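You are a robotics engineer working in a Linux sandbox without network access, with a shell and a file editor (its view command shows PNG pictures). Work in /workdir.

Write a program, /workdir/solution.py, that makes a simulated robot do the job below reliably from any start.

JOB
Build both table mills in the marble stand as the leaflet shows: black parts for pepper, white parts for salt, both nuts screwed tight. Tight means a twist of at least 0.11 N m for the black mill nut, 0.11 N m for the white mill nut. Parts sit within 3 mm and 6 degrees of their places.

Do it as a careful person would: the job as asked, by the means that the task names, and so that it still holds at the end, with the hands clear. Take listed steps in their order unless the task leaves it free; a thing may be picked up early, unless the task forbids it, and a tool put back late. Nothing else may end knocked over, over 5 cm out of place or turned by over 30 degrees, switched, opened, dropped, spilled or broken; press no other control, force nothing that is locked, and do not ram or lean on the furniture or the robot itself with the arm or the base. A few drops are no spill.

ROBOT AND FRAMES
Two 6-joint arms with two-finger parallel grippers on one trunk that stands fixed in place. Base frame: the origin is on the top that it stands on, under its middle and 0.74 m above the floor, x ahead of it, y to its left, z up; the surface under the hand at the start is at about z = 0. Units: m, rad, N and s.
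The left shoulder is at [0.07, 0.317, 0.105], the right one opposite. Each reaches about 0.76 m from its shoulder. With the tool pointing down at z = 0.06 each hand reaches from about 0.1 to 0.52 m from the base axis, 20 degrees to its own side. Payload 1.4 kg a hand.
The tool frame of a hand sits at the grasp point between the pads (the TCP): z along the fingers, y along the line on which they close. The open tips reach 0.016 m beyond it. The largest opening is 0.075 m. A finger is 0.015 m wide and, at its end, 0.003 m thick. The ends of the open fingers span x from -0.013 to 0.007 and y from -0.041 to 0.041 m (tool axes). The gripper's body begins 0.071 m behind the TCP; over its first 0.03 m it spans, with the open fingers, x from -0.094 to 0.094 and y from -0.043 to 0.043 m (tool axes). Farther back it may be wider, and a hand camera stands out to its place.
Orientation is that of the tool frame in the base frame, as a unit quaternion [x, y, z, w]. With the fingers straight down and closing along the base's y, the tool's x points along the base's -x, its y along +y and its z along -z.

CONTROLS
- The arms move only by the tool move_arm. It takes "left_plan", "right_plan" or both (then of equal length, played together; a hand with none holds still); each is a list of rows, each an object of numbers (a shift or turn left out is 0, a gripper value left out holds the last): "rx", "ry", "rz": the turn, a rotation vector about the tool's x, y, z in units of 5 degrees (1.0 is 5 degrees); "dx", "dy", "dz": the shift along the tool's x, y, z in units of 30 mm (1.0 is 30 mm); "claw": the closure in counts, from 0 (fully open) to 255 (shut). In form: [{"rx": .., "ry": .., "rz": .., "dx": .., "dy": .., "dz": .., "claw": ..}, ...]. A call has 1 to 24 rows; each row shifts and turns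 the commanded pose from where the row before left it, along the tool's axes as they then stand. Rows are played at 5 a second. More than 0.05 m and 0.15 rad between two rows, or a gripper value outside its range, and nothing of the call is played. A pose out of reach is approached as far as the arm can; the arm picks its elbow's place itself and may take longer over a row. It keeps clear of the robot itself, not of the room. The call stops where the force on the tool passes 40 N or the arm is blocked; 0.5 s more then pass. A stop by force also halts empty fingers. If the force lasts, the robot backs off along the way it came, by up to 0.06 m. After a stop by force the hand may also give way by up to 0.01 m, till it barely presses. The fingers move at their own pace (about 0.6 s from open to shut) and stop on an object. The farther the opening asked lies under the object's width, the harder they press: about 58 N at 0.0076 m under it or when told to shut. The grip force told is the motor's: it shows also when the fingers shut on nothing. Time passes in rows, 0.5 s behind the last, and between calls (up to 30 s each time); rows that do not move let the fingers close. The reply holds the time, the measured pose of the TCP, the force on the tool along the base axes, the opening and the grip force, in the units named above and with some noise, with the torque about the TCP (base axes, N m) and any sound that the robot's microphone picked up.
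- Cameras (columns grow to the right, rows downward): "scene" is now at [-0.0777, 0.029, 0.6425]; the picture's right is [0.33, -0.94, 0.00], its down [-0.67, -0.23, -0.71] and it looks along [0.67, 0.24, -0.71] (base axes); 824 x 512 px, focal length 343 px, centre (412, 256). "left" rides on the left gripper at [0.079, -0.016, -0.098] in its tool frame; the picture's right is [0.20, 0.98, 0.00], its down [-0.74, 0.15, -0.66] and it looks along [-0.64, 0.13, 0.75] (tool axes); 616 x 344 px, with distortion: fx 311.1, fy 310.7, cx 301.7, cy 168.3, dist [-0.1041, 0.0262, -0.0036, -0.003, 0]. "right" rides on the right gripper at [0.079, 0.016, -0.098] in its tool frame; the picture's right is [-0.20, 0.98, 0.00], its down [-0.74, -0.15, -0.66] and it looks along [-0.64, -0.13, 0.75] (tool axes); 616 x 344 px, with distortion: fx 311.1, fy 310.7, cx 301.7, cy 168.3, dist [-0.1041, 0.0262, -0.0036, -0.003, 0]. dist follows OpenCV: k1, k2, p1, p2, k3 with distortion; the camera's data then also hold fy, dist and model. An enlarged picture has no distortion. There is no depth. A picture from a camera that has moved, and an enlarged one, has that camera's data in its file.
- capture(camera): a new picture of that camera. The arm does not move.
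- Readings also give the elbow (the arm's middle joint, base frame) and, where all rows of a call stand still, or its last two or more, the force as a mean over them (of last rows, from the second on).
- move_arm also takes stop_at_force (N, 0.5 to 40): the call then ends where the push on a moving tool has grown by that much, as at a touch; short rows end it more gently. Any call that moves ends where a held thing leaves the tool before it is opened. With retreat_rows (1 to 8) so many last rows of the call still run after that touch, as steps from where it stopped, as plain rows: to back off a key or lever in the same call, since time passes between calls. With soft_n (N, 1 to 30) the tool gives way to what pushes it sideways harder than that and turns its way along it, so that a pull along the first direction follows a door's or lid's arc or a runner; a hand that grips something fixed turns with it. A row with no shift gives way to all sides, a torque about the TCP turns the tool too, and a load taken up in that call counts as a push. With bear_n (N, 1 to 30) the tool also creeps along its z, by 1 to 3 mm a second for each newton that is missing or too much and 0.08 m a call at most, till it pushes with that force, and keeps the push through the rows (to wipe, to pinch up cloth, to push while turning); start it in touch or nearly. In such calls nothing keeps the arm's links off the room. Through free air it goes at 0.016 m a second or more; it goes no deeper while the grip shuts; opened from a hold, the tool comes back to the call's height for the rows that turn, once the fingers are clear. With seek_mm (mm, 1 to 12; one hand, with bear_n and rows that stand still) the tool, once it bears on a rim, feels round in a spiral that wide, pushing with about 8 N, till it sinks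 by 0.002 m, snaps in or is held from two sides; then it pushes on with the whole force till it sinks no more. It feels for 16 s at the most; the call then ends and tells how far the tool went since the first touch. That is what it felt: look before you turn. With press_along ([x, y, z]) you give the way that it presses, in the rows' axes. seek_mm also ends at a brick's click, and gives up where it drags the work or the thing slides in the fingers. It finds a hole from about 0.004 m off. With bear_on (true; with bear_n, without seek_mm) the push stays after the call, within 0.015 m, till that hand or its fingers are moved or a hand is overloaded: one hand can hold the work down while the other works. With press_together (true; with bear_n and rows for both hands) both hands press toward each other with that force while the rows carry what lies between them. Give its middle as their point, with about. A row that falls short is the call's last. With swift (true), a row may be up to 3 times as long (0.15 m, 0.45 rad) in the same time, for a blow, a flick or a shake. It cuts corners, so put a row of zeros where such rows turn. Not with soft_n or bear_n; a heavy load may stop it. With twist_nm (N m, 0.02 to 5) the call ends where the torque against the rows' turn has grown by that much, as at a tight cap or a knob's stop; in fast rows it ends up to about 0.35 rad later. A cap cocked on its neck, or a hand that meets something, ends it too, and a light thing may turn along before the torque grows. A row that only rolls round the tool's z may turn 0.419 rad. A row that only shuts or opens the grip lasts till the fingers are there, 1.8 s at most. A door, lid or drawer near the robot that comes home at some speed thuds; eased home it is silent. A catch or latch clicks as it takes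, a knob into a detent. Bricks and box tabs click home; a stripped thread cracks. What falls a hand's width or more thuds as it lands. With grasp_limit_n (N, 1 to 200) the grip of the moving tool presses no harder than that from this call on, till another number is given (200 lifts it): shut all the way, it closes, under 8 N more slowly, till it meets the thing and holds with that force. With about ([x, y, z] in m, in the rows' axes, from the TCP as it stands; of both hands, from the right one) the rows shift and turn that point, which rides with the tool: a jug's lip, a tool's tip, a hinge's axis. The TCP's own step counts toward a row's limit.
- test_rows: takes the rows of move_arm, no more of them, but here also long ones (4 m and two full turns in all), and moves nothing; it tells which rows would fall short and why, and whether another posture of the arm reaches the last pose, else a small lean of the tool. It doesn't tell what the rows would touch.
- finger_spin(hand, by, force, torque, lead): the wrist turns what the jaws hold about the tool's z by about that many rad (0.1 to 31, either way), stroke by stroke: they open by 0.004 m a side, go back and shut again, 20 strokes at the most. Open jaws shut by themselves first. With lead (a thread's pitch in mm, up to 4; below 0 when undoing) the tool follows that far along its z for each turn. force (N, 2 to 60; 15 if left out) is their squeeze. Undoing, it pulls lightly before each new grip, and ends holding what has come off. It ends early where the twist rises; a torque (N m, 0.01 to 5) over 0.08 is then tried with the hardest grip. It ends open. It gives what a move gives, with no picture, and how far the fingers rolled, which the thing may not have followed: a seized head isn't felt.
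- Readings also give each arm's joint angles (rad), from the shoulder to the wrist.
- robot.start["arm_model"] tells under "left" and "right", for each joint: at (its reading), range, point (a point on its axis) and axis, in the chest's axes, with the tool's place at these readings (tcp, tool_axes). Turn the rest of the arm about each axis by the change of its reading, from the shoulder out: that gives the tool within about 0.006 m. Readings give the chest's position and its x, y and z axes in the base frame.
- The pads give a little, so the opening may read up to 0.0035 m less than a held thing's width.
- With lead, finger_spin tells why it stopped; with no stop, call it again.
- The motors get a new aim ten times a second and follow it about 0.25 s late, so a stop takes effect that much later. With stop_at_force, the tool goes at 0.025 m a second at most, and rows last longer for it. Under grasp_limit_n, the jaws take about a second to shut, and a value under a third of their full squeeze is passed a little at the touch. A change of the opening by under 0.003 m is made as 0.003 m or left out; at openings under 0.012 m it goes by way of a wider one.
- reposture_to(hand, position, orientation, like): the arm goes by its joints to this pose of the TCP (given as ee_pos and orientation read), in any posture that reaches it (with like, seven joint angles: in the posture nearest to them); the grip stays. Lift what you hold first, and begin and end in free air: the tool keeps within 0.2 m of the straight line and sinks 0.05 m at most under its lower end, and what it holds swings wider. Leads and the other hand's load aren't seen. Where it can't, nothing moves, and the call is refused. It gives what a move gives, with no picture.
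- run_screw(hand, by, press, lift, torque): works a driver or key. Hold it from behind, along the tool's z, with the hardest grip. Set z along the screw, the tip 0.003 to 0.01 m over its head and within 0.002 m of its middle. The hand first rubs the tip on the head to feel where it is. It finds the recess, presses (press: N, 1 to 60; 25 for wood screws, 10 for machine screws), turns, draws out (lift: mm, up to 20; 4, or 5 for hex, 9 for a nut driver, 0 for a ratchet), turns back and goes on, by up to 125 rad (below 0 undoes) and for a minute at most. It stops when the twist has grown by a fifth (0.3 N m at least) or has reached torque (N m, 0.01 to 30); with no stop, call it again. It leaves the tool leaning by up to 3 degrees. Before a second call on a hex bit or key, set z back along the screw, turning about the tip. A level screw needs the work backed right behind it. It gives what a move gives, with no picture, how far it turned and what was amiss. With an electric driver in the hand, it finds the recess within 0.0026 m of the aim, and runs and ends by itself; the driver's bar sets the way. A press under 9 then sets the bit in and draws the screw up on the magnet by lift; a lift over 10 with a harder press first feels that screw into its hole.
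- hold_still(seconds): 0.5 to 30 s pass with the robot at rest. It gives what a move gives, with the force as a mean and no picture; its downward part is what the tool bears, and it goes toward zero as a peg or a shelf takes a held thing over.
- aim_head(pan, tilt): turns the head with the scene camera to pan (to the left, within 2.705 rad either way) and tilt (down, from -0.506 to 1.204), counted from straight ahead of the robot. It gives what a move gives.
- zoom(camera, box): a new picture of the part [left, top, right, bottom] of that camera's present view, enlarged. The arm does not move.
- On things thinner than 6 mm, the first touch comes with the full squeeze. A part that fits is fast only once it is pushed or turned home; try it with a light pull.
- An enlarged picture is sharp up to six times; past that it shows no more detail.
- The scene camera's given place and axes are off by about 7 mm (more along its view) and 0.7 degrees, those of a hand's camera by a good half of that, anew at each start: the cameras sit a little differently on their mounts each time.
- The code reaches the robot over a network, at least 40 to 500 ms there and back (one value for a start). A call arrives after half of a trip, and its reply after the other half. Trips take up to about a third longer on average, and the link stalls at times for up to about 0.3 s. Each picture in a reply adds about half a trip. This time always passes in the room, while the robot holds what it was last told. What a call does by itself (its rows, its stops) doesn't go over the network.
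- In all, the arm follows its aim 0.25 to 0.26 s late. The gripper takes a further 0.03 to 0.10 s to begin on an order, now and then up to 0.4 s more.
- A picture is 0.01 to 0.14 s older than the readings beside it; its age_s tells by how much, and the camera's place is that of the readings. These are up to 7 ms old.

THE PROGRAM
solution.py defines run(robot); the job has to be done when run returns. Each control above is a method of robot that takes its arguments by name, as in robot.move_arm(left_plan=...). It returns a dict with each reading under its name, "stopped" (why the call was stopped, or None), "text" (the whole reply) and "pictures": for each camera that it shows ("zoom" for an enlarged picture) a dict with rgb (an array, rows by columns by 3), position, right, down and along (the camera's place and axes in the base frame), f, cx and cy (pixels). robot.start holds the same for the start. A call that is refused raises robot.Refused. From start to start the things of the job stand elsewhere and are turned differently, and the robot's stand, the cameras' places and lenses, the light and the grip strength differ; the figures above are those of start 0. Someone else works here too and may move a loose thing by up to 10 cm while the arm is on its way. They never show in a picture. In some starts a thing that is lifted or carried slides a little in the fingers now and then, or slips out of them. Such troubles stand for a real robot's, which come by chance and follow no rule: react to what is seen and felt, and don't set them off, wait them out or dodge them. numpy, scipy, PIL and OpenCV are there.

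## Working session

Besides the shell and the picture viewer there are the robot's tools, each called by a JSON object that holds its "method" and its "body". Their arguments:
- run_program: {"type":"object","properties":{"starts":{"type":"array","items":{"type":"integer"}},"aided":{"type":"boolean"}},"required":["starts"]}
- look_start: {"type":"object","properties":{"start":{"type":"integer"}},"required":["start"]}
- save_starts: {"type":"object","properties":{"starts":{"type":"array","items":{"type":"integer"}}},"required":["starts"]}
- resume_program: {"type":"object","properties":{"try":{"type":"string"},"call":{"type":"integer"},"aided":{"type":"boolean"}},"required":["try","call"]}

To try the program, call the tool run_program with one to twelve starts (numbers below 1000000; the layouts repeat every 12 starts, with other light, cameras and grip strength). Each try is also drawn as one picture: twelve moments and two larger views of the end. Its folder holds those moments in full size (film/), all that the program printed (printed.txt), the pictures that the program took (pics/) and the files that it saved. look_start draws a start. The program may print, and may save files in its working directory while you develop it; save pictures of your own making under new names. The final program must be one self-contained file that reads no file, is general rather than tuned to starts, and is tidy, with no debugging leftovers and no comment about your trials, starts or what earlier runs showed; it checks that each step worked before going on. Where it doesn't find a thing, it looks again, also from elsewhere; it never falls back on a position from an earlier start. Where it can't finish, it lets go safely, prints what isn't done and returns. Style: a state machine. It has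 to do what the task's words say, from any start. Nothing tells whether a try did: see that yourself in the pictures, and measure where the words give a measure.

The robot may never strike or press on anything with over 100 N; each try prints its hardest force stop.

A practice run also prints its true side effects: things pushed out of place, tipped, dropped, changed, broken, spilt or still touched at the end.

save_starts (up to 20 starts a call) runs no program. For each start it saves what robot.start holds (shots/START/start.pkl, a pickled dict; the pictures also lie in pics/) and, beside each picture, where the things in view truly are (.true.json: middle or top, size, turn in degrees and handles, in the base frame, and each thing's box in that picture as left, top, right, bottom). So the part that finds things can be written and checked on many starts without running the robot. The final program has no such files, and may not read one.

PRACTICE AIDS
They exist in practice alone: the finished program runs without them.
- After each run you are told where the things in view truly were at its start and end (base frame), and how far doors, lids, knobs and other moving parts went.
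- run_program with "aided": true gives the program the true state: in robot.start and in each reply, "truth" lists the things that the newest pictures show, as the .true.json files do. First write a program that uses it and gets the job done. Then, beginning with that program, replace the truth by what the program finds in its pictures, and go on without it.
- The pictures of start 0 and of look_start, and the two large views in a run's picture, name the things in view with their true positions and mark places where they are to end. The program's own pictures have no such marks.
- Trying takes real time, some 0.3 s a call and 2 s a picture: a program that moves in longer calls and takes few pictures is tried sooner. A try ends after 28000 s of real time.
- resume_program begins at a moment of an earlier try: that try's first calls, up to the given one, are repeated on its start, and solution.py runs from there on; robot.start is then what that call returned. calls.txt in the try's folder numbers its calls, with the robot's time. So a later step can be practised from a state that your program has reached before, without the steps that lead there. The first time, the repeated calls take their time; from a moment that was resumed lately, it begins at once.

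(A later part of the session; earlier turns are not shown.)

```bash
cd /workdir/dev; cat p8_pick.py p9_job.py
```

```text
# ---------------------------------------------------------------------------------- picking and putting down

HOLDS = {"jar": 0.076, "spring": 0.011, "ring": 0.012, "cone": 0.009, "crown": 0.025, "nut": 0.005}  # fingertips' height
TOPPLES = {"jar": 0.25, "spring": 0.55, "ring": 0.8, "cone": 0.5, "crown": 0.65, "nut": 0.8}   # tilts that it rights itself from
GRIP_FORCE = 30
# Heights of a part's underside over the well's floor: where it may catch on its way in, each with the
# play that it has there; and where it is let go.
GATES = {"jar": [(0.014, 1.2 * MM)], "spring": [(0.148, 1.5 * MM), (0.140, 0.7 * MM)],
         "ring": [(0.148, 4 * MM), (0.102, 0.95 * MM)], "cone": [(0.148, 1.5 * MM), (0.140, 0.6 * MM)],
         "crown": [(0.148, 4 * MM), (0.103, 1.2 * MM), (0.096, 0.7 * MM)], "nut": [(0.149, 1.2 * MM)]}
HOVERS = {kind: gates[0][0] + 0.025 for kind, gates in GATES.items()}
RELEASES = {"jar": 0.0, "spring": 0.112, "ring": 0.096, "cone": 0.120, "crown": 0.090, "nut": 0.146}


class Gone(Trouble):
    """A part is not where it was thought to be."""


def table_leans(kind):
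    """The leans at which the hand can bring a part down on the table."""
    return np.arange(-0.5, {"jar": 1.21, "crown": 0.76}.get(kind, 0.66), 0.05)


def borne_out(fit, least):
    """Whether a close look shows the part. A spring's outline is faint, but its coils are full of detail."""
    if fit.shape is SHAPES["spring"]:
        return fit.score > least - 0.1 and fit.detail().mean() > (0.4 if fit.score > 0.65 else 0.8)
    return fit.score > least


class Grasp:
    """How an arm is to get at a part: with the tool at `pose` to grip it, or to push it from there by `stroke`."""

    def __init__(self, arm, thing, pose, opening, stroke=None):
        self.arm, self.thing, self.pose, self.opening, self.stroke = arm, thing, pose, opening, stroke

    def goal(self):
        """The tool's pose in the arm's readings, going by where this arm last saw the part."""
        return self.thing.sightings.get(self.arm, self.thing.pose) * self.thing.pose.inverse() * self.pose

    def allowed(self, margin=0.0):
        """Whether the robot would make this grasp's moves, even if the part lay off by the margin."""
        self.arm.open(self.opening)
        goal = self.goal()
        shifts = [-goal.axis * back for back in (Picker.BACK, 0.04, 0.0)] + [level(angle) * margin for angle in TURNS[::6]]
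        shifts += [UP * 0.03] if self.stroke is None else [self.stroke / 2, self.stroke]
        return self.arm.reaches([goal.shifted(shift) for shift in shifts])


def varied(cost, free, R):
    """The numbers of the cheapest of the free entries, leaving out any whose axes are much like those of a cheaper one."""
    chosen = []
    while len(free) and len(chosen) < 30:
        chosen.append(free[np.argmin(cost[free])])
        free = free[norm((R[free] - R[chosen[-1]]).reshape(-1, 9)) > 0.3]
    return chosen


class Picker:
    """Takes parts off the table and puts them down again."""

    BACK = 0.08     # how far behind a grasp the hand stops for its first look
    STROKE = 0.055  # of a push

    def __init__(self, crew):
        self.crew, self.world = crew, crew.world

    def leans_over(self, mill, kind, leans):
        """Which of these leans let the left hand bring a part over its mill, with its camera looking on from the side."""
        steps = np.arange(0.1, 0.71, 0.05)
        R = pointing(*grid(TURNS, steps))
        tips = mill.well + UP * (HOLDS[kind] + HOVERS[kind])
        slack = self.crew.left.chain.solve(tips - R @ TIPS, R)[1].reshape(len(TURNS), -1)
        return np.interp(leans, steps, (slack > 0.15).sum(axis=0), left=0, right=0) >= (7 if kind == "nut" else 3)

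    def planner_for(self, arm, thing, opening):
        floor = thing.middle[2] - thing.rest_height
        return self.crew.planner(arm, opening, without=(thing, BOARD if floor > 0.005 else None, STAND if floor > 0.02 else None)), floor

    @staticmethod
    def unseen(arm, thing, p, R, solids):
        """For each pose of the tool, the share of the part that is hidden from the hand's camera."""
        eyes = p + R @ arm.camera.place
        solids = [(shape, pose) for shape, pose in solids if shape.gap(pose, thing.middle[None])[0] < 0.2]
        return np.mean([np.any([np.zeros(len(eyes))] + [shape.hides(pose, eyes, point) for shape, pose in solids], axis=0)
                        for point in thing.middle + circle(0, 0, 0.003, thing.shape.radius + 0.003)[:40:10]], axis=0)

    def grasps(self, arm, thing, mill, cramped):
        """This arm's best free grasps, as (cost, Grasp); each fits the part in or serves toward that.

        For a `cramped` place, the fingers open less and the hand may lean any way.
        """
        shape, kind, axis = thing.shape, thing.kind, thing.pose.axis
        opening = min(2 * shape.radius + (0.012 if cramped else 0.02), WIDEST)
        planner, floor = self.planner_for(arm, thing, opening)
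        least = 0.5 if thing.upright and kind == "jar" else -0.8 if cramped else 0.1 if thing.upright else -0.5
        most, tilt = (0.8, 0.5 * (kind != "jar")) if cramped else (0.65, 0.0)
        yaw, lean, side = self.crew.chance.uniform((-np.pi, least, -tilt), (np.pi, most, tilt), (3000 if cramped else 600, 3)).T
        R = pointing(bearing(axis) + np.pi * (yaw > 0) if thing.lying else yaw, lean, side)
        if thing.upright:
            tips = thing.pose.on_axis(HOLDS[kind])
            cost = np.abs(lean - 0.35) + 1.5 * ~(self.leans_over(mill, kind, lean) & (arm is self.crew.left))
        else:
            tips = at_height(thing.middle, floor + HOLDS["nut" if shape.height < 0.03 else kind])
            if thing.lying:
                depth = np.clip((shape.radius - 0.001 - 0.008 * np.abs(np.sin(lean))) / np.cos(lean), 0, 0.012)
                tips = thing.pose.on_axis(min(shape.height / 2, 0.065)) + R[..., 2] * depth[:, None]
            up = -np.einsum("nij,i->nj", R, axis)
            wanted = np.arctan2(up[:, 0], up[:, 2])[:, None] + np.pi * np.arange(1 + shape.reversible)
            cost = 3 * np.abs(wrap(wanted[..., None] - table_leans(kind))).min(axis=(1, 2)) + 0.6 * (thing.lying & (lean < 0))
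        lower_tip = tips[..., 2] - floor - opening / 2 * np.abs(np.sin(side))
        p = tips + UP * np.maximum(0.003 * bool(tilt) - lower_tip, 0)[:, None] - R @ TIPS
        ways = [p - R[..., 2] * back for back in np.linspace(0, self.BACK, 5)] + [p + UP * 0.03]
        q, slack, room = planner.judge(np.stack(ways, axis=1), R[:, None], floor)
        cost += planner.discomfort(slack, room) + 0.25 * np.abs(q[:, 0, 5]) + 3 * np.abs(side) + 0.5 * cramped
        cost += sum(1.5 * np.exp(-norm((R - other).reshape(-1, 9)) ** 2) for other in thing.shunned)
        free = np.nonzero(room > -0.003)[0]
        cost[free] += 2 * sum(self.unseen(arm, thing, ways[k][free], R[free], planner.solids) for k in (0, 4))
        return [(cost[i], Grasp(arm, thing, Pose(p[i], R[i]), opening)) for i in varied(cost, free, R)]

    def push_offs(self, arm, thing):
        """This arm's best pushes with shut fingers that get a part into the open, as (cost, Grasp)."""
        planner, floor = self.planner_for(arm, thing, 0.0)
        ways = np.array([level(angle) for angle in TURNS[::2]])
        path = thing.middle + ways[:, None] * np.linspace(0, self.STROKE, 6)[:, None]
        space = clearance(planner.solids, path[:, :, None], thing.shape.radius, most=0.06)
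        number = self.crew.chance.integers(len(ways), size=4000)
        limits = (-np.pi, -0.65, -0.45, 0.008, -0.4), (np.pi, 0.65, 0.45, 0.02, 0.4)
        yaw, lean, side, gap, aside = self.crew.chance.uniform(*limits, (len(number), 5)).T
        way, R, home = ways[number], pointing(yaw, lean, side), thing.middle - self.crew.left.chain.base
        gap += ((thing.middle - thing.pose.point(thing.shape.corners)) @ way.T).max(axis=0)
        p = at_height(thing.middle, floor + 0.006) - way * gap[:, None] + np.cross(UP, way) * aside[:, None] * thing.shape.radius - R @ TIPS
        stations = [p - R[..., 2] * back for back in (self.BACK, 0.04, 0.02)] + [p + way * self.STROKE * t for t in (0, 0.3, 0.7, 1)]
        q, slack, room = planner.judge(np.stack(stations, axis=1), R[:, None], floor)
        on_part = clearance([(thing.shape, thing.pose)], *planner.chain.balls(q[:, :4], planner.carried)).min(axis=1)
        cost = planner.discomfort(slack, room) - 40 * space[number, -1] + 2 * np.abs(aside) + 4 * way @ unit(home) * (norm(home) - 0.33)
        free = np.nonzero((room > -0.003) & (on_part > 0) & (space[number].min(axis=1) > min(space[0, 0], 0.002) - 0.001))[0]
        cost[free] += 4 * self.unseen(arm, thing, stations[0][free], R[free], planner.solids)
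        return [(cost[i], Grasp(arm, thing, Pose(p[i], R[i]), 0.03, way[i] * self.STROKE)) for i in varied(cost, free, R)]

    def choose(self, things, mill):
        """The grasp of one of these parts that promises the least trouble; if none is free, a push; else None."""
        pairs = list(itertools.product(self.crew.arms, things))
        for offers in ((self.grasps(*pair, mill, cramped) for pair in pairs for cramped in (False, True)),
                       (self.push_offs(*pair) for pair in pairs)):
            offers = sorted(itertools.chain(*offers), key=lambda offer: offer[0] + offer[1].thing.tries - offer[1].thing.score)
            for margin, (_, grasp) in itertools.product((0.007, 0.002), offers[:50]):
                if grasp.allowed(margin):
                    return grasp
        return None

    def shove(self, grasp):
        """Pushes a part out of a place where no grasp gets at it."""
        arm, thing = grasp.arm, grasp.thing
        if not self.find(grasp):
            return
        start = grasp.goal()
        arm.open(0.0)
        arm.settle(start.shifted(-start.axis * 0.03), 0.002)
        if not arm.slide(start, step=0.005, stop_at_force=12):
            arm.slide(start.shifted(grasp.stroke), step=0.004, stop_at_force=12)
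        arm.slide(arm.pose.shifted(-arm.pose.axis * 0.06), step=0.01)
        self.world.replace(thing, Thing(thing.kind, thing.colour, thing.pose.shifted(0.7 * grasp.stroke)))

    def look(self, arm, shape, guess, spread, tilt, others=()):
        view = arm.camera.look(guess.point(shape.corners), 1.5 * spread + 0.003)
        return Fit(view, shape, guess, spread, tilt, screens=arm.fingers() + list(others)).run()

    def recognise(self, arm, thing):
        """Finds the part from where the hand waits; it may be of a like kind, or lie otherwise than was thought."""
        doubt, wire = 0.024 if thing.rough else 0.013, thing.kind == "spring"
        view = arm.camera.look(thing.pose.point(thing.shape.corners), 3 * doubt)
        first = Fit(view, thing.shape, thing.pose, lopsided(thing.middle - view.eye, doubt / 2, doubt), 0.07, arm.fingers()).run(4)
        view = arm.camera.look(first.pose.point(thing.shape.corners), 0.012 + thing.shape.radius / 2)
        middle = first.pose.on_axis(thing.shape.height / 2)
        screens = arm.fingers() + [(shape, pose.shifted(middle - thing.middle)) for shape, pose in self.world.furniture()]
        kinds = next(kinds for kinds in Spot.KINDS.values() if thing.kind in kinds)
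        fits = [(thing.kind, Fit(view, thing.shape, first.pose, 0.003, 0.04, screens).run())]
        large, spread = thing.shape.radius > 0.02, lopsided(middle - view.eye, 0.005, 0.004)
        for lying in (False, True):
            if fits[0][1].score > (0.65 if large else 0.8) and lying and not thing.lying and not wire:
                break
            for kind in [thing.kind] if lying or large else kinds:
                for axis, height in stances(kind, lying):
                    point = view.on_plane(view.project(middle), middle[2] - thing.rest_height + height)
                    guess = Pose.along(point - axis * SHAPES[kind].height / 2, axis)
                    fits.append((kind, Fit(view, SHAPES[kind], guess, spread, vec(0.07, 0.07, 0.2), screens).run(3 if wire else 1)))
        merits = np.array([fit.evidence + 0.04 * (abs(fit.pose.axis @ thing.pose.axis) > 0.9) for _, fit in fits])
        if wire:    # the right pose of a spring is the one that takes in all its coils
            covered = np.array([fit.detail().sum() for _, fit in fits])
            merits += covered / (covered.max() + 1)
        self.fits = [fits[i] for i in np.argsort(-merits)]
        kind, fit = fits[np.argmax(merits)]
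        if fit.share < 0.45 or not borne_out(fit, 0.55):
            raise Gone(f"the {thing} is not where it was seen")
        return Thing(kind, colour_of(fit), fit.pose, fit.score)

    def find(self, grasp):
        """Looks at the part from just behind the grasp; tells whether that is still good. If not, notes what was seen."""
        arm, thing = grasp.arm, grasp.thing
        thing.tries += 0.3
        thing.shunned.append(grasp.pose.R)
        arm.open(grasp.opening)
        goal = grasp.goal()
        self.crew.travel(arm, arm.chain.solve(goal.p - goal.axis * self.BACK, goal.R)[0])
        seen = self.recognise(arm, thing)
        axis = seen.pose.axis * (-1 if seen.shape.reversible and seen.pose.axis @ thing.pose.axis < 0 else 1)
        off = seen.middle - thing.middle
        if str(seen) == str(thing) and angle_between(axis, thing.pose.axis) < 0.4 and norm(off) < (0.015 if thing.rough else 0.028):
            thing.sightings[arm] = thing.pose.turned(turn_onto(thing.pose.axis, axis), thing.middle).shifted(off)
            return grasp.allowed()
        if seen.among(other for other in self.world.loose if other is not thing and other.colour == seen.colour):
            raise Gone(f"the {thing} was mistaken for the {seen}")
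        self.world.replace(thing, seen)
        return False

    def pick(self, grasp):
        """Goes to the part and takes it; tells whether it did."""
        arm, thing = grasp.arm, grasp.thing
        if not self.find(grasp):
            return False
        thing.opening = grasp.opening
        self.close_in(arm, thing, thing.sightings.pop(arm), grasp.pose.inverse() * thing.pose)
        self.world.loose.remove(thing)
        arm.slide(arm.pose.shifted(UP * 0.03), step=0.008)
        arm.check_load()
        arm.review_grip()
        return True

    def close_in(self, arm, thing, pose, grip, screens=()):
        """Steers the open hand, by its camera, until the part lies in it as `grip` says, and shuts it."""
        for back in (0.035, 0.012, 0.0, 0.0, 0.0):
            goal = pose * grip.inverse()
            touched = arm.slide(goal.shifted(-goal.axis * back), step=0.008 if back else 0.004, stop_at_force=None if back > 0.02 else 12)
            fit = self.look(arm, thing.shape, pose, 0.005 if back > 0.02 else 0.003, 0.02, screens)
            if not borne_out(fit, 0.45):
                raise Trouble(f"the {thing} was lost from sight")
            pose = fit.pose
            miss = norm(arm.pose.local(pose.on_axis(thing.shape.height / 2)) - grip.on_axis(thing.shape.height / 2))
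            if not back and miss < (0.003 if touched else 0.0013):
                break
        if miss > 0.005:
            raise Trouble(f"the fingers did not get round the {thing}")
        arm.take(thing, pose, GRIP_FORCE)

    def put_down(self, arm):
        """Stands the held part, as upright as the hand can, on a free spot that suits the left hand."""
        thing, world = arm.load, self.world
        shape, grip = thing.shape, arm.grip
        spots = np.stack(grid(np.arange(0.16, 0.5, 0.02), np.arange(-0.16, 0.6, 0.02), [0.012]), axis=1)
        reach = norm((spots - self.crew.left.chain.base)[:, :2])
        space = clearance(world.solids(), spots[:, None], shape.radius, most=0.07)
        merit = space - 0.2 * np.abs(reach - 0.33) - 0.05 * norm(spots - arm.pose.p)
        merit[(space < 0.02) | (reach < 0.2) | (reach > 0.5) | (norm(spots - arm.chain.base) > 0.58)] = -1
        order = np.argsort(-merit)[:60:3]
        leans = table_leans(thing.kind)
        heights = pointing(0.0, leans)[:, 2] @ grip.axis
        leans = leans[np.argsort(-(np.abs(heights) if shape.reversible else heights))[:4]]
        number, yaw, lean = grid(order, TURNS[::2], leans)
        R = pointing(yaw, lean)
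        axis = R @ grip.axis
        tilt = np.arccos(np.abs(axis[:, 2]) if shape.reversible else axis[:, 2])
        outward = np.sum(unit(axis * vec(1, 1, 0)) * unit(spots[number] - self.crew.left.chain.base), axis=1)
        cost = 4 * tilt - 20 * merit[number] + np.where(tilt > TOPPLES[thing.kind], 3 - outward, 0)
        p = spots[number] - R @ grip.on_axis(shape.height / 2)
        p[:, 2] = -(grip.point(shape.corners) @ R[:, 2].T).min(axis=0)
        ways = np.stack([p, p + UP * 0.025, p - R[..., 2] * 0.06], axis=1)
        planner = self.crew.planner(arm, thing.opening)
        q, slack, room = planner.judge(ways, R[:, None])
        cost += planner.discomfort(slack, room) + 0.25 * np.abs(q[:, 0, 5])
        best = np.argmin(cost)
        if room[best] < 0:
            raise Trouble(f"there is no free spot for the {thing}")
        self.crew.travel(arm, q[best, 1])
        arm.settle(Pose(p[best] + UP * 0.014, R[best]), 0.002)
        arm.slide(Pose(p[best] - UP * 0.016, R[best]), step=0.002, stop_at_force=6)
        thing.pose = arm.pose * grip
        arm.let_go()
        arm.slide(arm.pose.shifted(-arm.pose.axis * 0.06), step=0.01)
        world.replace(None, thing)

# ---------------------------------------------------------------------------------- the job

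class Job:
    """The state machine: each state is a method that does its work and returns the next state."""

    MOST_TROUBLES = 16      # on one step

    def __init__(self, robot):
        self.crew = Crew(robot)
        self.world = self.crew.world
        self.scout, self.picker, self.fitter = Scout(self.crew), Picker(self.crew), Fitter(self.crew)
        self.mill = self.grasp = self.gauge = None      # what is being worked on, and how
        self.troubles = 0

    def run(self):
        state = self.wake
        while state and self.troubles <= self.MOST_TROUBLES:
            try:
                state = state()
            except Trouble as trouble:
                print(f"{state.__name__}: {trouble}")
                self.troubles += 1
                state = self.recover
        if state:
            self.give_up()

    def wake(self):
        self.crew.wake()
        return self.survey

    def survey(self):
        for arm in self.crew.arms:
            if not arm.load:
                self.crew.park(arm)
        self.scout.survey()
        return self.deliver if any(arm.load for arm in self.crew.arms) else self.choose

    def choose(self):
        """Takes the leaflet's steps in their order, each for both mills."""
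        for arm in self.crew.arms:
            self.crew.park(arm)
        if not self.scout.unchanged():
            return self.survey
        mills = sorted(self.world.mills, key=lambda mill: -mill.well[1])
        for self.mill in mills:
            if not self.mill.checked:
                return self.check
            if not self.mill.needs() and not self.mill.tight:
                return self.screw
        if not self.world.wanted():
            return self.inspect
        most = max(len(mill.needs()) for mill in mills)
        for self.mill in (mill for mill in mills if len(mill.needs()) == most):
            things = [thing for thing in self.world.loose if (thing.kind, thing.colour) == self.mill.needs()[0]]
            if things:
                self.grasp, self.scout.lost_at = self.picker.choose(things, self.mill), things[0].middle
                if self.grasp is None:
                    self.world.loose = [thing for thing in self.world.loose if thing not in things]
                    raise Trouble(f"neither hand can get at the {things[0]}")
                return self.pick
        return self.search

    def search(self):
        while not any(str(thing) == "{1} {0}".format(*self.mill.needs()[0]) for thing in self.world.loose):
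            if not self.scout.search():
                self.scout.mistaken.clear()
                self.troubles += 3
                raise Trouble("a {1} {0} is nowhere to be seen".format(*self.mill.needs()[0]))
        return self.choose

    def pick(self):
        thing = self.grasp.thing
        self.scout.lost_at = thing.middle
        try:
            if self.grasp.stroke is not None:
                self.troubles += 1
                self.picker.shove(self.grasp)
                return self.survey
            if self.picker.pick(self.grasp):
                return self.deliver
        except Gone:
            self.world.loose.remove(thing)
            self.scout.mistaken.append(thing)
            raise
        self.troubles += 1
        return self.choose

    def deliver(self):
        """Fits the part in; or, if this hand cannot do so as it holds it, stands it up for the left hand."""
        arm = next(arm for arm in self.crew.arms if arm.load)
        thing = arm.load
        berth = self.fitter.berth(self.mill, thing.kind, arm.grip) if arm is self.crew.left and thing.tries < 2 else None
        if berth is None:
            self.picker.put_down(arm)
            return self.survey
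        thing.tries += 1
        self.gauge = self.fitter.approach(self.mill, thing.kind, berth)
        return self.fit_in

    def fit_in(self):
        self.fitter.fit_in(self.gauge)
        return self.check

    def check(self):
        """Looks whether the part that went into the mill last sits right."""
        mill, kind = self.mill, self.mill.parts[-1]
        self.gauge = self.gauge or self.fitter.approach(mill, kind, self.fitter.hover(mill, kind, HOLDS[kind]))
        try:
            if not self.fitter.seated(self.gauge):
                return self.regrip
        except Gone:
            mill.remove()
            raise
        print(f"the {kind} of the {mill} is in place")
        mill.checked, self.gauge, self.troubles = True, None, 0
        self.crew.park(self.crew.right)
        return self.screw if kind == "nut" else self.choose

    def regrip(self):
        """Takes hold of a part that sits wrongly on its mill, to fit it in again."""
        gauge, arm = self.gauge, self.crew.left
        print(f"the {gauge.kind} of the {self.mill} does not sit right")
        self.troubles += 2
        pose = gauge.frame * gauge.place
        grip = tips_at(pose.on_axis(HOLDS[gauge.kind]), arm.pose.R).inverse() * pose
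        self.picker.close_in(arm, Thing(gauge.kind, self.mill.colour, pose), pose, grip, [(gauge.base, gauge.frame)])
        self.mill.remove()
        self.fitter.lift(gauge, 0.007)
        return self.fit_in

    def screw(self):
        self.fitter.screw(self.mill)
        print(f"the nut of the {self.mill} is tight")
        self.troubles = 0
        return self.choose

    def inspect(self):
        for mill in self.world.mills:
            view = self.crew.head.look(mill.well + mill.shape.corners, 0.02)
            fit = Fit(view, mill.shape, Pose(mill.well), 0.005, 0.05, screens=[(STAND, self.world.stand)]).run()
            if fit.score < 0.4 or angle_between(fit.pose.axis, UP) > 0.1:
                print(f"not done: the {mill} does not seem to stand straight in its well")
        print("both mills are built")

    def free_hand(self, arm):
        """Draws a hand out of where it was working; a part that it lost over a mill may have fallen into place."""
        tips = arm.pose.point(TIPS)
        over = next((mill for mill in self.world.mills if mill.well is not None and norm((tips - mill.well)[:2]) < 0.03), None)
        if arm.load and not (arm.holding() and (arm.load.kind, arm.load.colour) in self.mill.needs()):
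            if over is self.mill and (arm.load.kind, arm.load.colour) in over.needs():
                over.add(arm.load.kind)
            arm.let_go()
        if arm.load and over:
            rise = over.well[2] + HOVERS[arm.load.kind] - (arm.pose * arm.grip).p[2]
            arm.slide(arm.pose.shifted(UP * max(rise, 0.0)), step=0.006)
        elif not arm.load and (over or tips[2] < 0.1):
            arm.slide(arm.pose.shifted(-arm.pose.axis * 0.05), step=0.008)

    def recover(self):
        self.gauge = None
        for arm in self.crew.arms:
            self.free_hand(arm)
        return self.survey

    def give_up(self):
        for arm in self.crew.arms:
            for step in (self.free_hand, self.picker.put_down, self.crew.park):
                try:
                    if arm.load or step != self.picker.put_down:
                        step(arm)
                except Trouble as trouble:
                    print(trouble)
        for mill in self.world.mills:
            if not mill.tight:
                lacking = ", ".join(kind for kind, _ in mill.needs())
                print(f"not done: the {mill} lacks its {lacking}" if lacking else f"not done: the nut of the {mill} is not tight")


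def run(robot):
    Job(robot).run()
```

```bash
cd /workdir/dev; cat p9_fit.py
```

```text
# ---------------------------------------------------------------------------------- fitting parts in

class Gauge:
    """Tells where a part is in its mill's frame. Each camera measures well across its line of sight."""

    def __init__(self, crew, mill, kind):
        self.crew, self.arm, self.mill, self.kind, self.part = crew, crew.left, mill, kind, SHAPES[kind]
        self.key = 0.044 if kind == "crown" else 0.0        # the height on the part that has to meet its mate
        self.cameras, self.vantages = [self.arm.camera], []
        self.seen, self.bias = {}, {}       # by camera: where it sees the mill, and how it misplaces the held part
        self.place, self.scores = None, []  # of the last reading
        self.frame = Pose(mill.well)        # the mill, in the left arm's readings
        self.neighbours = [(other.shape, Pose(other.well - mill.well)) for other in crew.world.mills if other.parts and other is not mill]
        place = crew.world.stand.shifted(-mill.well)
        stand = Block(place.point(STAND.corners) / MM, [(place.point(line) / MM, weight) for line, weight in STAND.lines])
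        if kind == "jar":
            self.base, self.span, self.marks = stand, (-0.02, 0.02), np.array(circle(0, 0, 0.01, 0.05))
        else:
            self.base = mill.shapes[STEPS.index(kind) - 1]
            self.span, self.marks = (0.02, 0.16), np.array(circle(0, 0, 0.07, 0.028) + circle(0, 0, 0.15, 0.02))
        self.scene = Group([(self.base, ORIGIN)] + self.neighbours + [(stand, ORIGIN)] * (kind != "jar"))

    def expected(self):
        return self.frame.inverse() * self.arm.pose * self.arm.grip

    def fingers(self, place):
        """The left fingers for a camera that sees the mill at `place`."""
        return [(shape, place * self.frame.inverse() * pose) for shape, pose in self.arm.fingers()]

    def screens(self, camera, place):
        """What may hide mill or part from this camera, which sees the mill at `place`."""
        return [(shape, place * pose) for shape, pose in self.neighbours] + [self.arm.body(0.7)] * (camera is self.crew.head)

    def fit_mill(self, camera, part, close, guesses):
        """Fits the mill, in a picture that also holds the part, by guesses of (pose, spread, tilt) until one does well."""
        place, spread, _ = guesses[0]
        part = place * part
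        marks = [part.on_axis(-0.025), part.on_axis(0.028), place.on_axis(GATES[self.kind][0][0] - 0.02)] if close else place.point(self.marks)
        view = camera.look(np.vstack([marks, part.point(self.part.corners)]), 2 * np.max(spread))
        screens = self.screens(camera, place) + self.fingers(place) + [(self.part, part)]
        best = None
        for guess in guesses:
            if best is None or best.score < 0.75:
                fit = Fit(view, self.base, *guess, screens, self.span).run()
                best = fit if best is None or fit.score > best.score + 0.06 else best
        return best

    def first_sight(self, camera, part):
        """Guesses for the mill, from a picture of the stand with all that is in it. A camera errs most in where it points."""
        own = camera is self.arm.camera
        well = self.frame if own else Pose(self.mill.well)
        view = camera.look(well.point(self.scene.corners), 0.02)
        screens = self.fingers(well) + [(self.part, well * part)] + [self.arm.body(0.7)] * (not own)
        pose = rough_fit(view, self.scene, well, screens, np.mean(self.span)).pose
        aimed = well.turned(turn_onto(*(place.on_axis(np.mean(self.span)) - view.eye for place in (well, pose))), view.eye)
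        sight = aimed.p - view.eye
        return [(aimed, lopsided(sight, 0.008, 0.003), lopsided(sight, 0.05, 0.03)), (pose, 0.003, 0.02)][::-1 if own else 1]

    def find_mill(self, camera, part):
        """The fit of the mill for this camera; the part should be at this pose on it."""
        own = camera is self.arm.camera
        if camera not in self.seen:
            fit = self.fit_mill(camera, part, False, self.first_sight(camera, part))
            self.seen[camera] = fit.pose
        elif own:
            fit = self.fit_mill(camera, part, False, [(self.frame, 0.003, 0.015)])
        if not own:
            guesses = [(self.seen[camera], vec(0.002, 0.002, rise), 0.004) for rise in (0.0004, 0.003)]
            fit = self.fit_mill(camera, part, self.kind != "jar", guesses)
        if fit.score < 0.45:
            del self.seen[camera]
            return None
        self.seen[camera] = fit.pose
        self.frame = fit.pose if own else self.frame
        return fit

    def find_hand(self, camera, base, spread):
        """Where the mill would be, going by the left fingers in the picture of another camera; None if they do not show."""
        tool = base.pose * self.frame.inverse() * self.arm.pose
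        shape = finger_pair(1 if tool.local(base.view.eye)[1] > 0 else -1, self.arm.opening)
        screens = self.screens(camera, base.pose) + [(self.base, base.pose), (self.part, base.pose * self.expected())]
        fit = self.hand = Fit(base.view, shape, tool, spread, 0.015, screens).run()
        return fit.pose * tool.inverse() * base.pose if fit.score > 0.5 else None

    def find_part(self, camera, base, guess, sights, held):
        """Fits the part in the mill's picture; near the line on which another camera saw it, if one did."""
        shape, jar = self.part, self.kind == "jar"
        narrow, wide, tilt = (0.008, 0.014, 0.1) if jar else (0.003, 0.012, 0.04)
        for guess, eye, _ in list(sights.values())[:1]:
            line = base.pose.R @ (guess.p - eye)
            narrow, wide, tilt = lopsided(line, 0.003, 0.001), lopsided(line, 0.012, 0.002), 0.03
            if self.kind == "spring" and held:
                shape, narrow = SPRING_END, narrow + lopsided(base.pose.axis, 0.0015, 0.0)
        hand = held and not jar and self.find_hand(camera, base, wide)
        place = hand or base.pose
        screens = self.screens(camera, base.pose) + self.fingers(place) + [(self.base, base.pose)]
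        trusted = hand or jar or not held or len(self.scores) > 1
        for spread, least in [(narrow, 0.36 if held and (jar or shape is SPRING_END) else 0.42)] * bool(trusted) + [(wide, 0.52)] * held:
            fit = Fit(base.view, shape, place * guess, spread, tilt, screens).run()
            if fit.score > least:
                return fit
        return None

    def read(self, resting=None):
        """The part's pose: of the held part, or of one that should be `resting` at this height."""
        arm, sights, held = self.arm, {}, resting is None
        expected = self.expected if held else lambda: Pose(UP * resting)
        for camera in self.cameras:
            own = camera is arm.camera
            if own and self.kind == "jar":
                if held:
                    arm.review_grip()
                continue
            base = self.find_mill(camera, expected())
            if own and held:
                part = arm.review_grip([(self.base, self.frame)])
            else:
                part = base and self.find_part(camera, base, expected(), sights, held)
            if base and part:
                sights[camera] = base.pose.inverse() * part.pose, base.pose.local(base.view.eye), min(base.score, part.score)
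            self.log(camera, base, base and part)
        self.scores = [score for *_, score in sights.values()]
        if not sights:
            raise Gone(f"the {self.kind} is not seen at the {self.mill}")
        if held and len(sights) == 1:
            sights = {camera: (pose.shifted(-self.bias.get(camera, np.zeros(3))), *rest) for camera, (pose, *rest) in sights.items()}
        pose = self.place = self.fuse(sights.values(), expected(), 0.004 if held else 0.0005 if self.kind == "nut" else 0.0015)
        if held:
            if len(sights) > 1:
                self.bias = {camera: seen.on_axis(self.key) - pose.on_axis(self.key) for camera, (seen, *_) in sights.items()}
            part = arm.pose * arm.grip
            self.frame = Pose.along(part.p, self.frame.R @ (expected().axis + UP - pose.axis))
            self.frame = self.frame.shifted(part.on_axis(self.key) - self.frame.point(pose.on_axis(self.key)))
        return pose

    def log(self, *a):
        pass

    def fuse(self, sights, prior, play):
        """Joins the cameras' poses, each weighed by what it can tell, with a prior that has `play` sideways."""
        weights = [np.diag(1 / vec(play, play, 0.006) ** 2)], [np.eye(3) / 0.06 ** 2]
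        values = [prior.on_axis(self.key)], [prior.axis]
        for pose, eye, score in sights:
            distance, way = norm(pose.p - eye), unit(pose.on_axis(self.key) - eye)
            along, sideways = np.outer(way, way), np.outer(*[unit(np.cross(way, UP))] * 2)
            weights[0].append(score ** 2 * ((np.eye(3) - along) / (0.00015 + 0.0005 * distance) ** 2 + along / (0.015 * distance) ** 2))
            weights[1].append(score ** 2 * (sideways / 0.01 ** 2 + (np.eye(3) - sideways) / 0.04 ** 2))
            values[0].append(pose.on_axis(self.key))
            values[1].append(pose.axis)
        point, axis = (np.linalg.solve(sum(W), sum(w @ v for w, v in zip(W, V))) for W, V in zip(weights, values))
        return Pose.along(point - unit(axis) * self.key, unit(axis))

    @property
    def spot(self):
        """How far off the mill's axis the part was last seen."""
        return at_height(self.place.on_axis(self.key), 0)

    def tool_for(self, height, spot):
        """The tool's pose that brings the held part squarely to this height."""
        held = self.arm.pose * self.arm.grip
        turn, key = turn_onto(held.axis, self.frame.axis), held.on_axis(self.key)
        turn *= np.clip(1 - 0.012 / (norm(turn) + 1e-9), 0, 1)
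        return self.arm.pose.turned(turn, key).shifted(spot + UP * (height + self.key) - self.frame.local(key))


class Aim:
    """Where a mill's axis lies in a gauge's readings, which are a little off; each try at a gate tells more."""

    SPOTS = np.stack(grid(*[np.linspace(-4, 4, 33) * MM] * 2, [0.0]), axis=1)

    def __init__(self):
        self.belief = (1 + (norm(self.SPOTS) / (1.6 * MM)) ** 2) ** -2.5

    def chances(self, spots, play):
        """Of getting through from each of these spots, for each place that the axis may have."""
        return 0.5 + 0.5 * np.tanh((play - cdist(spots, self.SPOTS)) / (0.5 * MM))

    def best(self, play):
        return self.SPOTS[np.argmax(self.chances(self.SPOTS, play) @ self.belief)]

    def note(self, spot, play, passed):
        chance = self.chances(spot[None], play)[0]
        self.belief *= 0.15 + (chance if passed else 1 - chance)


class Fitter:
    """Fits the part in the left hand into its mill, and screws nuts down."""

    PUSH = 0.0055       # how far past a gate a part is told to go
    SAFE = 20           # N; the force that stops a part's moves over a mill
    SWING = 1.6         # of one stroke at a nut
    NUT_HOLD, NUT_OPENING = 0.007, 0.04

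    def __init__(self, crew):
        self.crew, self.world, self.arm = crew, crew.world, crew.left

    def berth(self, mill, kind, grip):
        """A posture that holds a part, gripped like this, over its mill; None if there is none."""
        if grip.axis[2] > -0.7 or grip.axis[0] > 0.05:
            return None
        spins = TURNS + self.crew.chance.uniform(0, 0.17)
        stations = [(HOVERS[kind], 0.0), (GATES[kind][0][0], 0.0), (RELEASES[kind] + 0.003, 0.0)]
        stations += [(SEATS[kind], -self.SWING * share) for share in (0.33, 0.67, 1.0)] * (kind == "nut")
        upright = Pose.along(np.zeros(3), grip.axis).R.T
        R = np.array([[rot(UP * (spin + swing)) @ upright for _, swing in stations] for spin in spins])
        p = mill.well + np.array([UP * height for height, _ in stations]) - R @ grip.p
        planner = self.crew.planner(self.arm, 2 * SHAPES[kind].radius + 0.02, without=(mill, STAND))
        q, slack, room = planner.judge(p, R)
        cost = planner.discomfort(slack, room) + 0.5 * np.abs(q[:, 0, 5] + q[:, -1, 5])
        if kind == "jar":
            cost += 1.5 * planner.hiding(q[:, 1], mill.well + circle(0, 0, 0.014, 0.04)[::4], self.crew.head.whole.eye)
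        else:
            cost += 0.8 * unit(R[:, 0] @ self.arm.camera.sight * vec(1, 1, 0))[:, 1] ** 2     # the right camera looks along y
        return q[np.argmin(cost), 0] if room[np.argmin(cost)] > 0 else None

    def approach(self, mill, kind, posture):
        """Brings the left hand over a mill and has that watched."""
        self.crew.travel(self.arm, posture)
        gauge = Gauge(self.crew, mill, kind)
        self.watch(gauge)
        return gauge

    def watch(self, gauge):
        """Brings the right hand's camera to a new place from which it sees the mill from the side; if need be, the head helps."""
        crew, mill, jar = self.crew, gauge.mill, gauge.kind == "jar"
        heights = (0.1, 0.125, 0.148, 0.155 + gauge.part.height / 2)
        points = mill.well + (circle(0, 0, 0.014, 0.03)[:40:5] if jar else [(0.02 * (-1) ** i, 0, z) for i, z in enumerate(heights)])
        screens = self.world.solids(without=(mill, STAND)) + [self.arm.body(0.5)]
        screens += [(drum(18, 160), Pose(other.well)) for other in self.world.mills if other.parts and other is not mill]
        partner = crew.head.whole.eye if jar else self.arm.pose.point(self.arm.camera.place)
        for leans in ((0.25, 0.4, 0.55), (0.6, 0.75, 0.9))[not jar:]:
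            posture = crew.planner(crew.right, WIDEST).vantage(points, screens, leans, partner, gauge.vantages)
            if posture is not None:
                break
        helpers = [crew.right.camera] * (posture is not None) + [crew.head] * (jar or posture is None or len(gauge.vantages) > 0)
        gauge.cameras, gauge.seen = [self.arm.camera] + helpers, {}
        if posture is not None:
            crew.right.open(WIDEST)
            crew.travel(crew.right, posture)
            gauge.vantages.append(crew.right.pose.point(crew.right.camera.place))

    def hover(self, mill, kind, height):
        """Opens the left hand; gives a posture over the mill from which it could grip this part at this height of it."""
        self.arm.open(2 * SHAPES[kind].radius + 0.02)
        for lean in (0.35, 0.45, 0.55, 0.65)[kind == "jar":]:
            posture = self.berth(mill, kind, tips_at(UP * height, pointing(0.0, lean)).inverse())
            if posture is not None:
                return posture
        raise Trouble(f"the left hand cannot get at the {kind} of the {mill}")

    def move_part(self, gauge, height, aim):
        """Moves the part to this height and toward the aim; a small miss only in part, as the joints stick and slip."""
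        miss = gauge.spot - aim
        self.arm.slide(gauge.tool_for(height, aim + 0.3 * miss * (norm(miss) < 0.0025)), step=0.006, stop_at_force=self.SAFE)
        self.arm.check_load()
        gauge.read()

    def align(self, gauge, gate, aim, play):
        """Brings the part in line just over a gate, sinking a little with each correction."""
        tolerance = max(0.8 * play, 0.9 * MM)
        for clear in (0.011, 0.008, 0.006, 0.005, 0.004, 0.004, 0.004, None):
            miss, tilt, over = norm(gauge.spot - aim), angle_between(gauge.place.axis, UP), gauge.place.p[2] - gate
            if max(miss / tolerance, tilt / 0.035) < (1 if clear else 2.5) and 0.001 < over < 0.009:
                return
            if clear:
                self.move_part(gauge, gate + np.clip(over, 0.004, clear), aim)
        raise Trouble(f"the {gauge.kind} does not come in line with the {gauge.mill}")

    def peck(self, gauge, rise, shift, sink):
        """Lifts the part, shifts it and pushes it down, by steps from where the arm was told to be; tells whether the force stopped that."""
        steps = [UP * rise * t for t in (0, 0.5, 1)] + [shift + UP * (rise - sink * t) for t in (0, 0, 0.4, 0.7, 1)]
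        stopped = self.arm.play(self.arm.rows([self.arm.pose.shifted(step) for step in steps]), stop_at_force=self.SAFE)
        self.arm.check_load()
        gauge.read()
        return stopped

    def pass_gate(self, gauge, gate, play, aim):
        """Tries the part at a gate with short pushes, each time where it most likely gets through."""
        for _ in range(4):
            self.align(gauge, gate, aim.best(play), play)
            if play > 3 * MM:
                return
            rise, sink = 0.0, gauge.place.p[2] - gate + self.PUSH
            for _ in range(4):
                stopped = self.peck(gauge, rise, 0.8 * (aim.best(play) - gauge.spot), sink)
                passed = gauge.place.p[2] < gate - 0.002
                aim.note(gauge.spot, play, passed)
                if passed:
                    return
                if stopped:
                    break
                rise = sink = self.PUSH + 0.004
            self.lift(gauge, 0.005 + self.PUSH * (not stopped))
        raise Trouble(f"the {gauge.kind} keeps catching on the {gauge.mill}")

    def lift(self, gauge, rise):
        self.arm.slide(self.arm.pose.shifted(UP * rise), step=0.004)
        gauge.read()

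    def sight(self, gauge):
        """The first reading of the held part; one that goes onto a shaft needs two cameras."""
        for attempt in range(5):
            if attempt in (2, 4):
                self.watch(gauge)
            self.arm.check_load()
                gauge.read()
            if len(gauge.scores) > (gauge.kind != "jar"):
                return gauge.place
        raise Trouble(f"no two cameras see the {gauge.kind} over the {gauge.mill}")

    def insert(self, gauge):
        """Takes the part through its gates and down to where it is let go, the higher the more it has slid up in the fingers."""
        kind, aim, height = gauge.kind, Aim(), self.sight(gauge).p[2]
        for gate, play in GATES[kind]:
            if gate < height + 0.003:
                self.pass_gate(gauge, gate, play, aim)
        slid = np.clip(HOLDS[kind] - self.arm.grip.local(TIPS)[2], 0, 0.005) * (kind in ("spring", "cone"))
        if gauge.place.p[2] > RELEASES[kind] + slid + 0.0015:
            self.arm.slide(gauge.tool_for(RELEASES[kind] + slid - 0.001, (gauge.spot + aim.best(play)) / 2), step=0.004, stop_at_force=12)

    def fit_in(self, gauge):
        arm, kind = self.arm, gauge.kind
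        self.insert(gauge)
        if kind == "nut":
            self.start_thread(gauge)
        arm.let_go()
        gauge.mill.add(kind)
        if kind != "nut":
            arm.slide(arm.pose.shifted(-arm.pose.axis * 0.05), step=0.008)

    @staticmethod
    def seated(gauge):
        """Whether the part that was let go sits in its place, rather than at a gate."""
        low = SEATS[gauge.kind]
        high, places = RELEASES["nut"] if gauge.kind == "nut" else low, {}
        for height in [high] + [gate for gate, _ in GATES[gauge.kind] if gate > high + 0.005]:
            if max(places, default=0.0) < 1.2:
                    place = gauge.read(resting=height)
                    places[sum(gauge.scores) + 0.1 * (height == high)] = place
        if not places:
            raise Gone(f"the {gauge.kind} is not seen on the {gauge.mill}")
        place = gauge.place = places[max(places)]
        return low - 0.004 < place.p[2] < high + 0.003 and norm(place.p[:2]) < 0.004 and angle_between(place.axis, UP) < 0.1

    def arc(self, frame, angle, step):
        """The poses that turn the hand about the mill's axis."""
        return [self.arm.pose.turned(frame.axis * turn, frame.p) for turn in np.linspace(0, angle, int(abs(angle) / step) + 2)]

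    def pressed_stroke(self, frame, press, twist):
        """Presses the held nut along the mill's axis and turns it; tells whether the twist stopped that at once."""
        arm, before = self.arm, self.arm.pose
        down = [float(v) for v in -frame.axis @ arm.pose.R]
        stopped = arm.play(arm.rows([arm.pose] * 5 + self.arc(frame, -self.SWING, 0.085)), bear_n=press, press_along=down, twist_nm=twist)
        if not stopped:
            arm.slide(arm.pose.shifted(UP * press * 0.4 * MM))
        self.turned = norm(rotvec_of(arm.pose.R @ before.R.T))
        return stopped and self.turned < 0.35

    def start_thread(self, gauge):
        """Turns the nut onto its thread, and tries it with a light pull."""
        self.pressed_stroke(gauge.frame, 5, 0.3)
        self.arm.check_load()
        self.arm.slide(self.arm.pose.shifted(UP * 0.004), step=0.002, stop_at_force=10)
        if gauge.read().p[2] > RELEASES["nut"] + 0.0015:
            raise Trouble(f"the nut did not take the thread of the {gauge.mill}")
        self.arm.slide(self.arm.pose.shifted(-UP * 0.003), step=0.002, stop_at_force=8)

    def aim_at_nut(self, gauge, height, axes):
        """Sets the open fingers round the nut; tells how high the nut is."""
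        for _ in range(5):
            height = gauge.read(resting=height).p[2]
            goal = tips_at(gauge.frame.on_axis(height + self.NUT_HOLD), axes)
            miss = norm(goal.p - self.arm.pose.p)
            if miss > 0.0015:
                self.arm.slide(goal, step=0.005, stop_at_force=12 if miss > 0.004 else None)
            if miss < 0.004 and norm(goal.p - self.arm.pose.p) < 0.002:
                return height
        raise Trouble(f"the fingers do not get round the nut of the {gauge.mill}")

    def screw(self, mill):
        """Runs the nut down with light strokes; then presses, so that the jar holds, and turns till the twist rises."""
        self.crew.travel(self.arm, self.hover(mill, "nut", self.NUT_HOLD))
        arm, gauge = self.arm, Gauge(self.crew, mill, "nut")
        arm.open(self.NUT_OPENING)
        heights = [gauge.read(resting=RELEASES["nut"] - 0.003).p[2]]
        axes = rot(turn_onto(UP, gauge.frame.axis)) @ arm.pose.R
        heights.append(self.aim_at_nut(gauge, heights[-1], axes))
        while heights[-1] > SEATS["nut"] + 0.0011 and (len(heights) < 8 or heights[-1] < heights[-7] - 0.0005):
            arc = self.arc(gauge.frame, -self.SWING, 0.146)
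            arm.play([arm.claw_row(0.0), *arm.rows(arc), arm.claw_row(self.NUT_OPENING), *arm.rows(arc[::-1])], grasp_limit_n=GRIP_FORCE)
            self.report(heights[-1], False, False)
            heights.append(self.aim_at_nut(gauge, heights[-1], axes))
        stops, nut = 0, Thing("nut", mill.colour, Pose(mill.well))
        for press in np.minimum(np.linspace(13, 25, 30), 19):
            arm.take(nut, gauge.frame * Pose(UP * heights[-1]), GRIP_FORCE + 10)
            stops = stops + 1 if self.pressed_stroke(gauge.frame, press, 0.33) else 0
            self.report(heights[-1], press, stops)
            arm.open(self.NUT_OPENING)
            arm.load = None
            if stops == 2:
                if heights[-1] > SEATS["nut"] + 0.002:
                    raise Trouble(f"the nut of the {mill} jams above its seat")
                arm.slide(arm.pose.shifted(0.04 * UP - 0.02 * arm.pose.axis), step=0.01)
                mill.tight = True
                return
            back = rotvec_of(axes @ arm.pose.R.T) @ gauge.frame.axis
            lift = UP * max(0.0, heights[-1] + self.NUT_HOLD + 0.002 - gauge.frame.local(arm.pose.point(TIPS))[2])
            arm.play(arm.rows([arm.pose] + [pose.shifted(lift) for pose in self.arc(gauge.frame, back, 0.146)]))
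            heights.append(self.aim_at_nut(gauge, heights[-1], axes))
        raise Trouble(f"the nut of the {mill} does not get tight")

    def report(self, *a):
        pass
```

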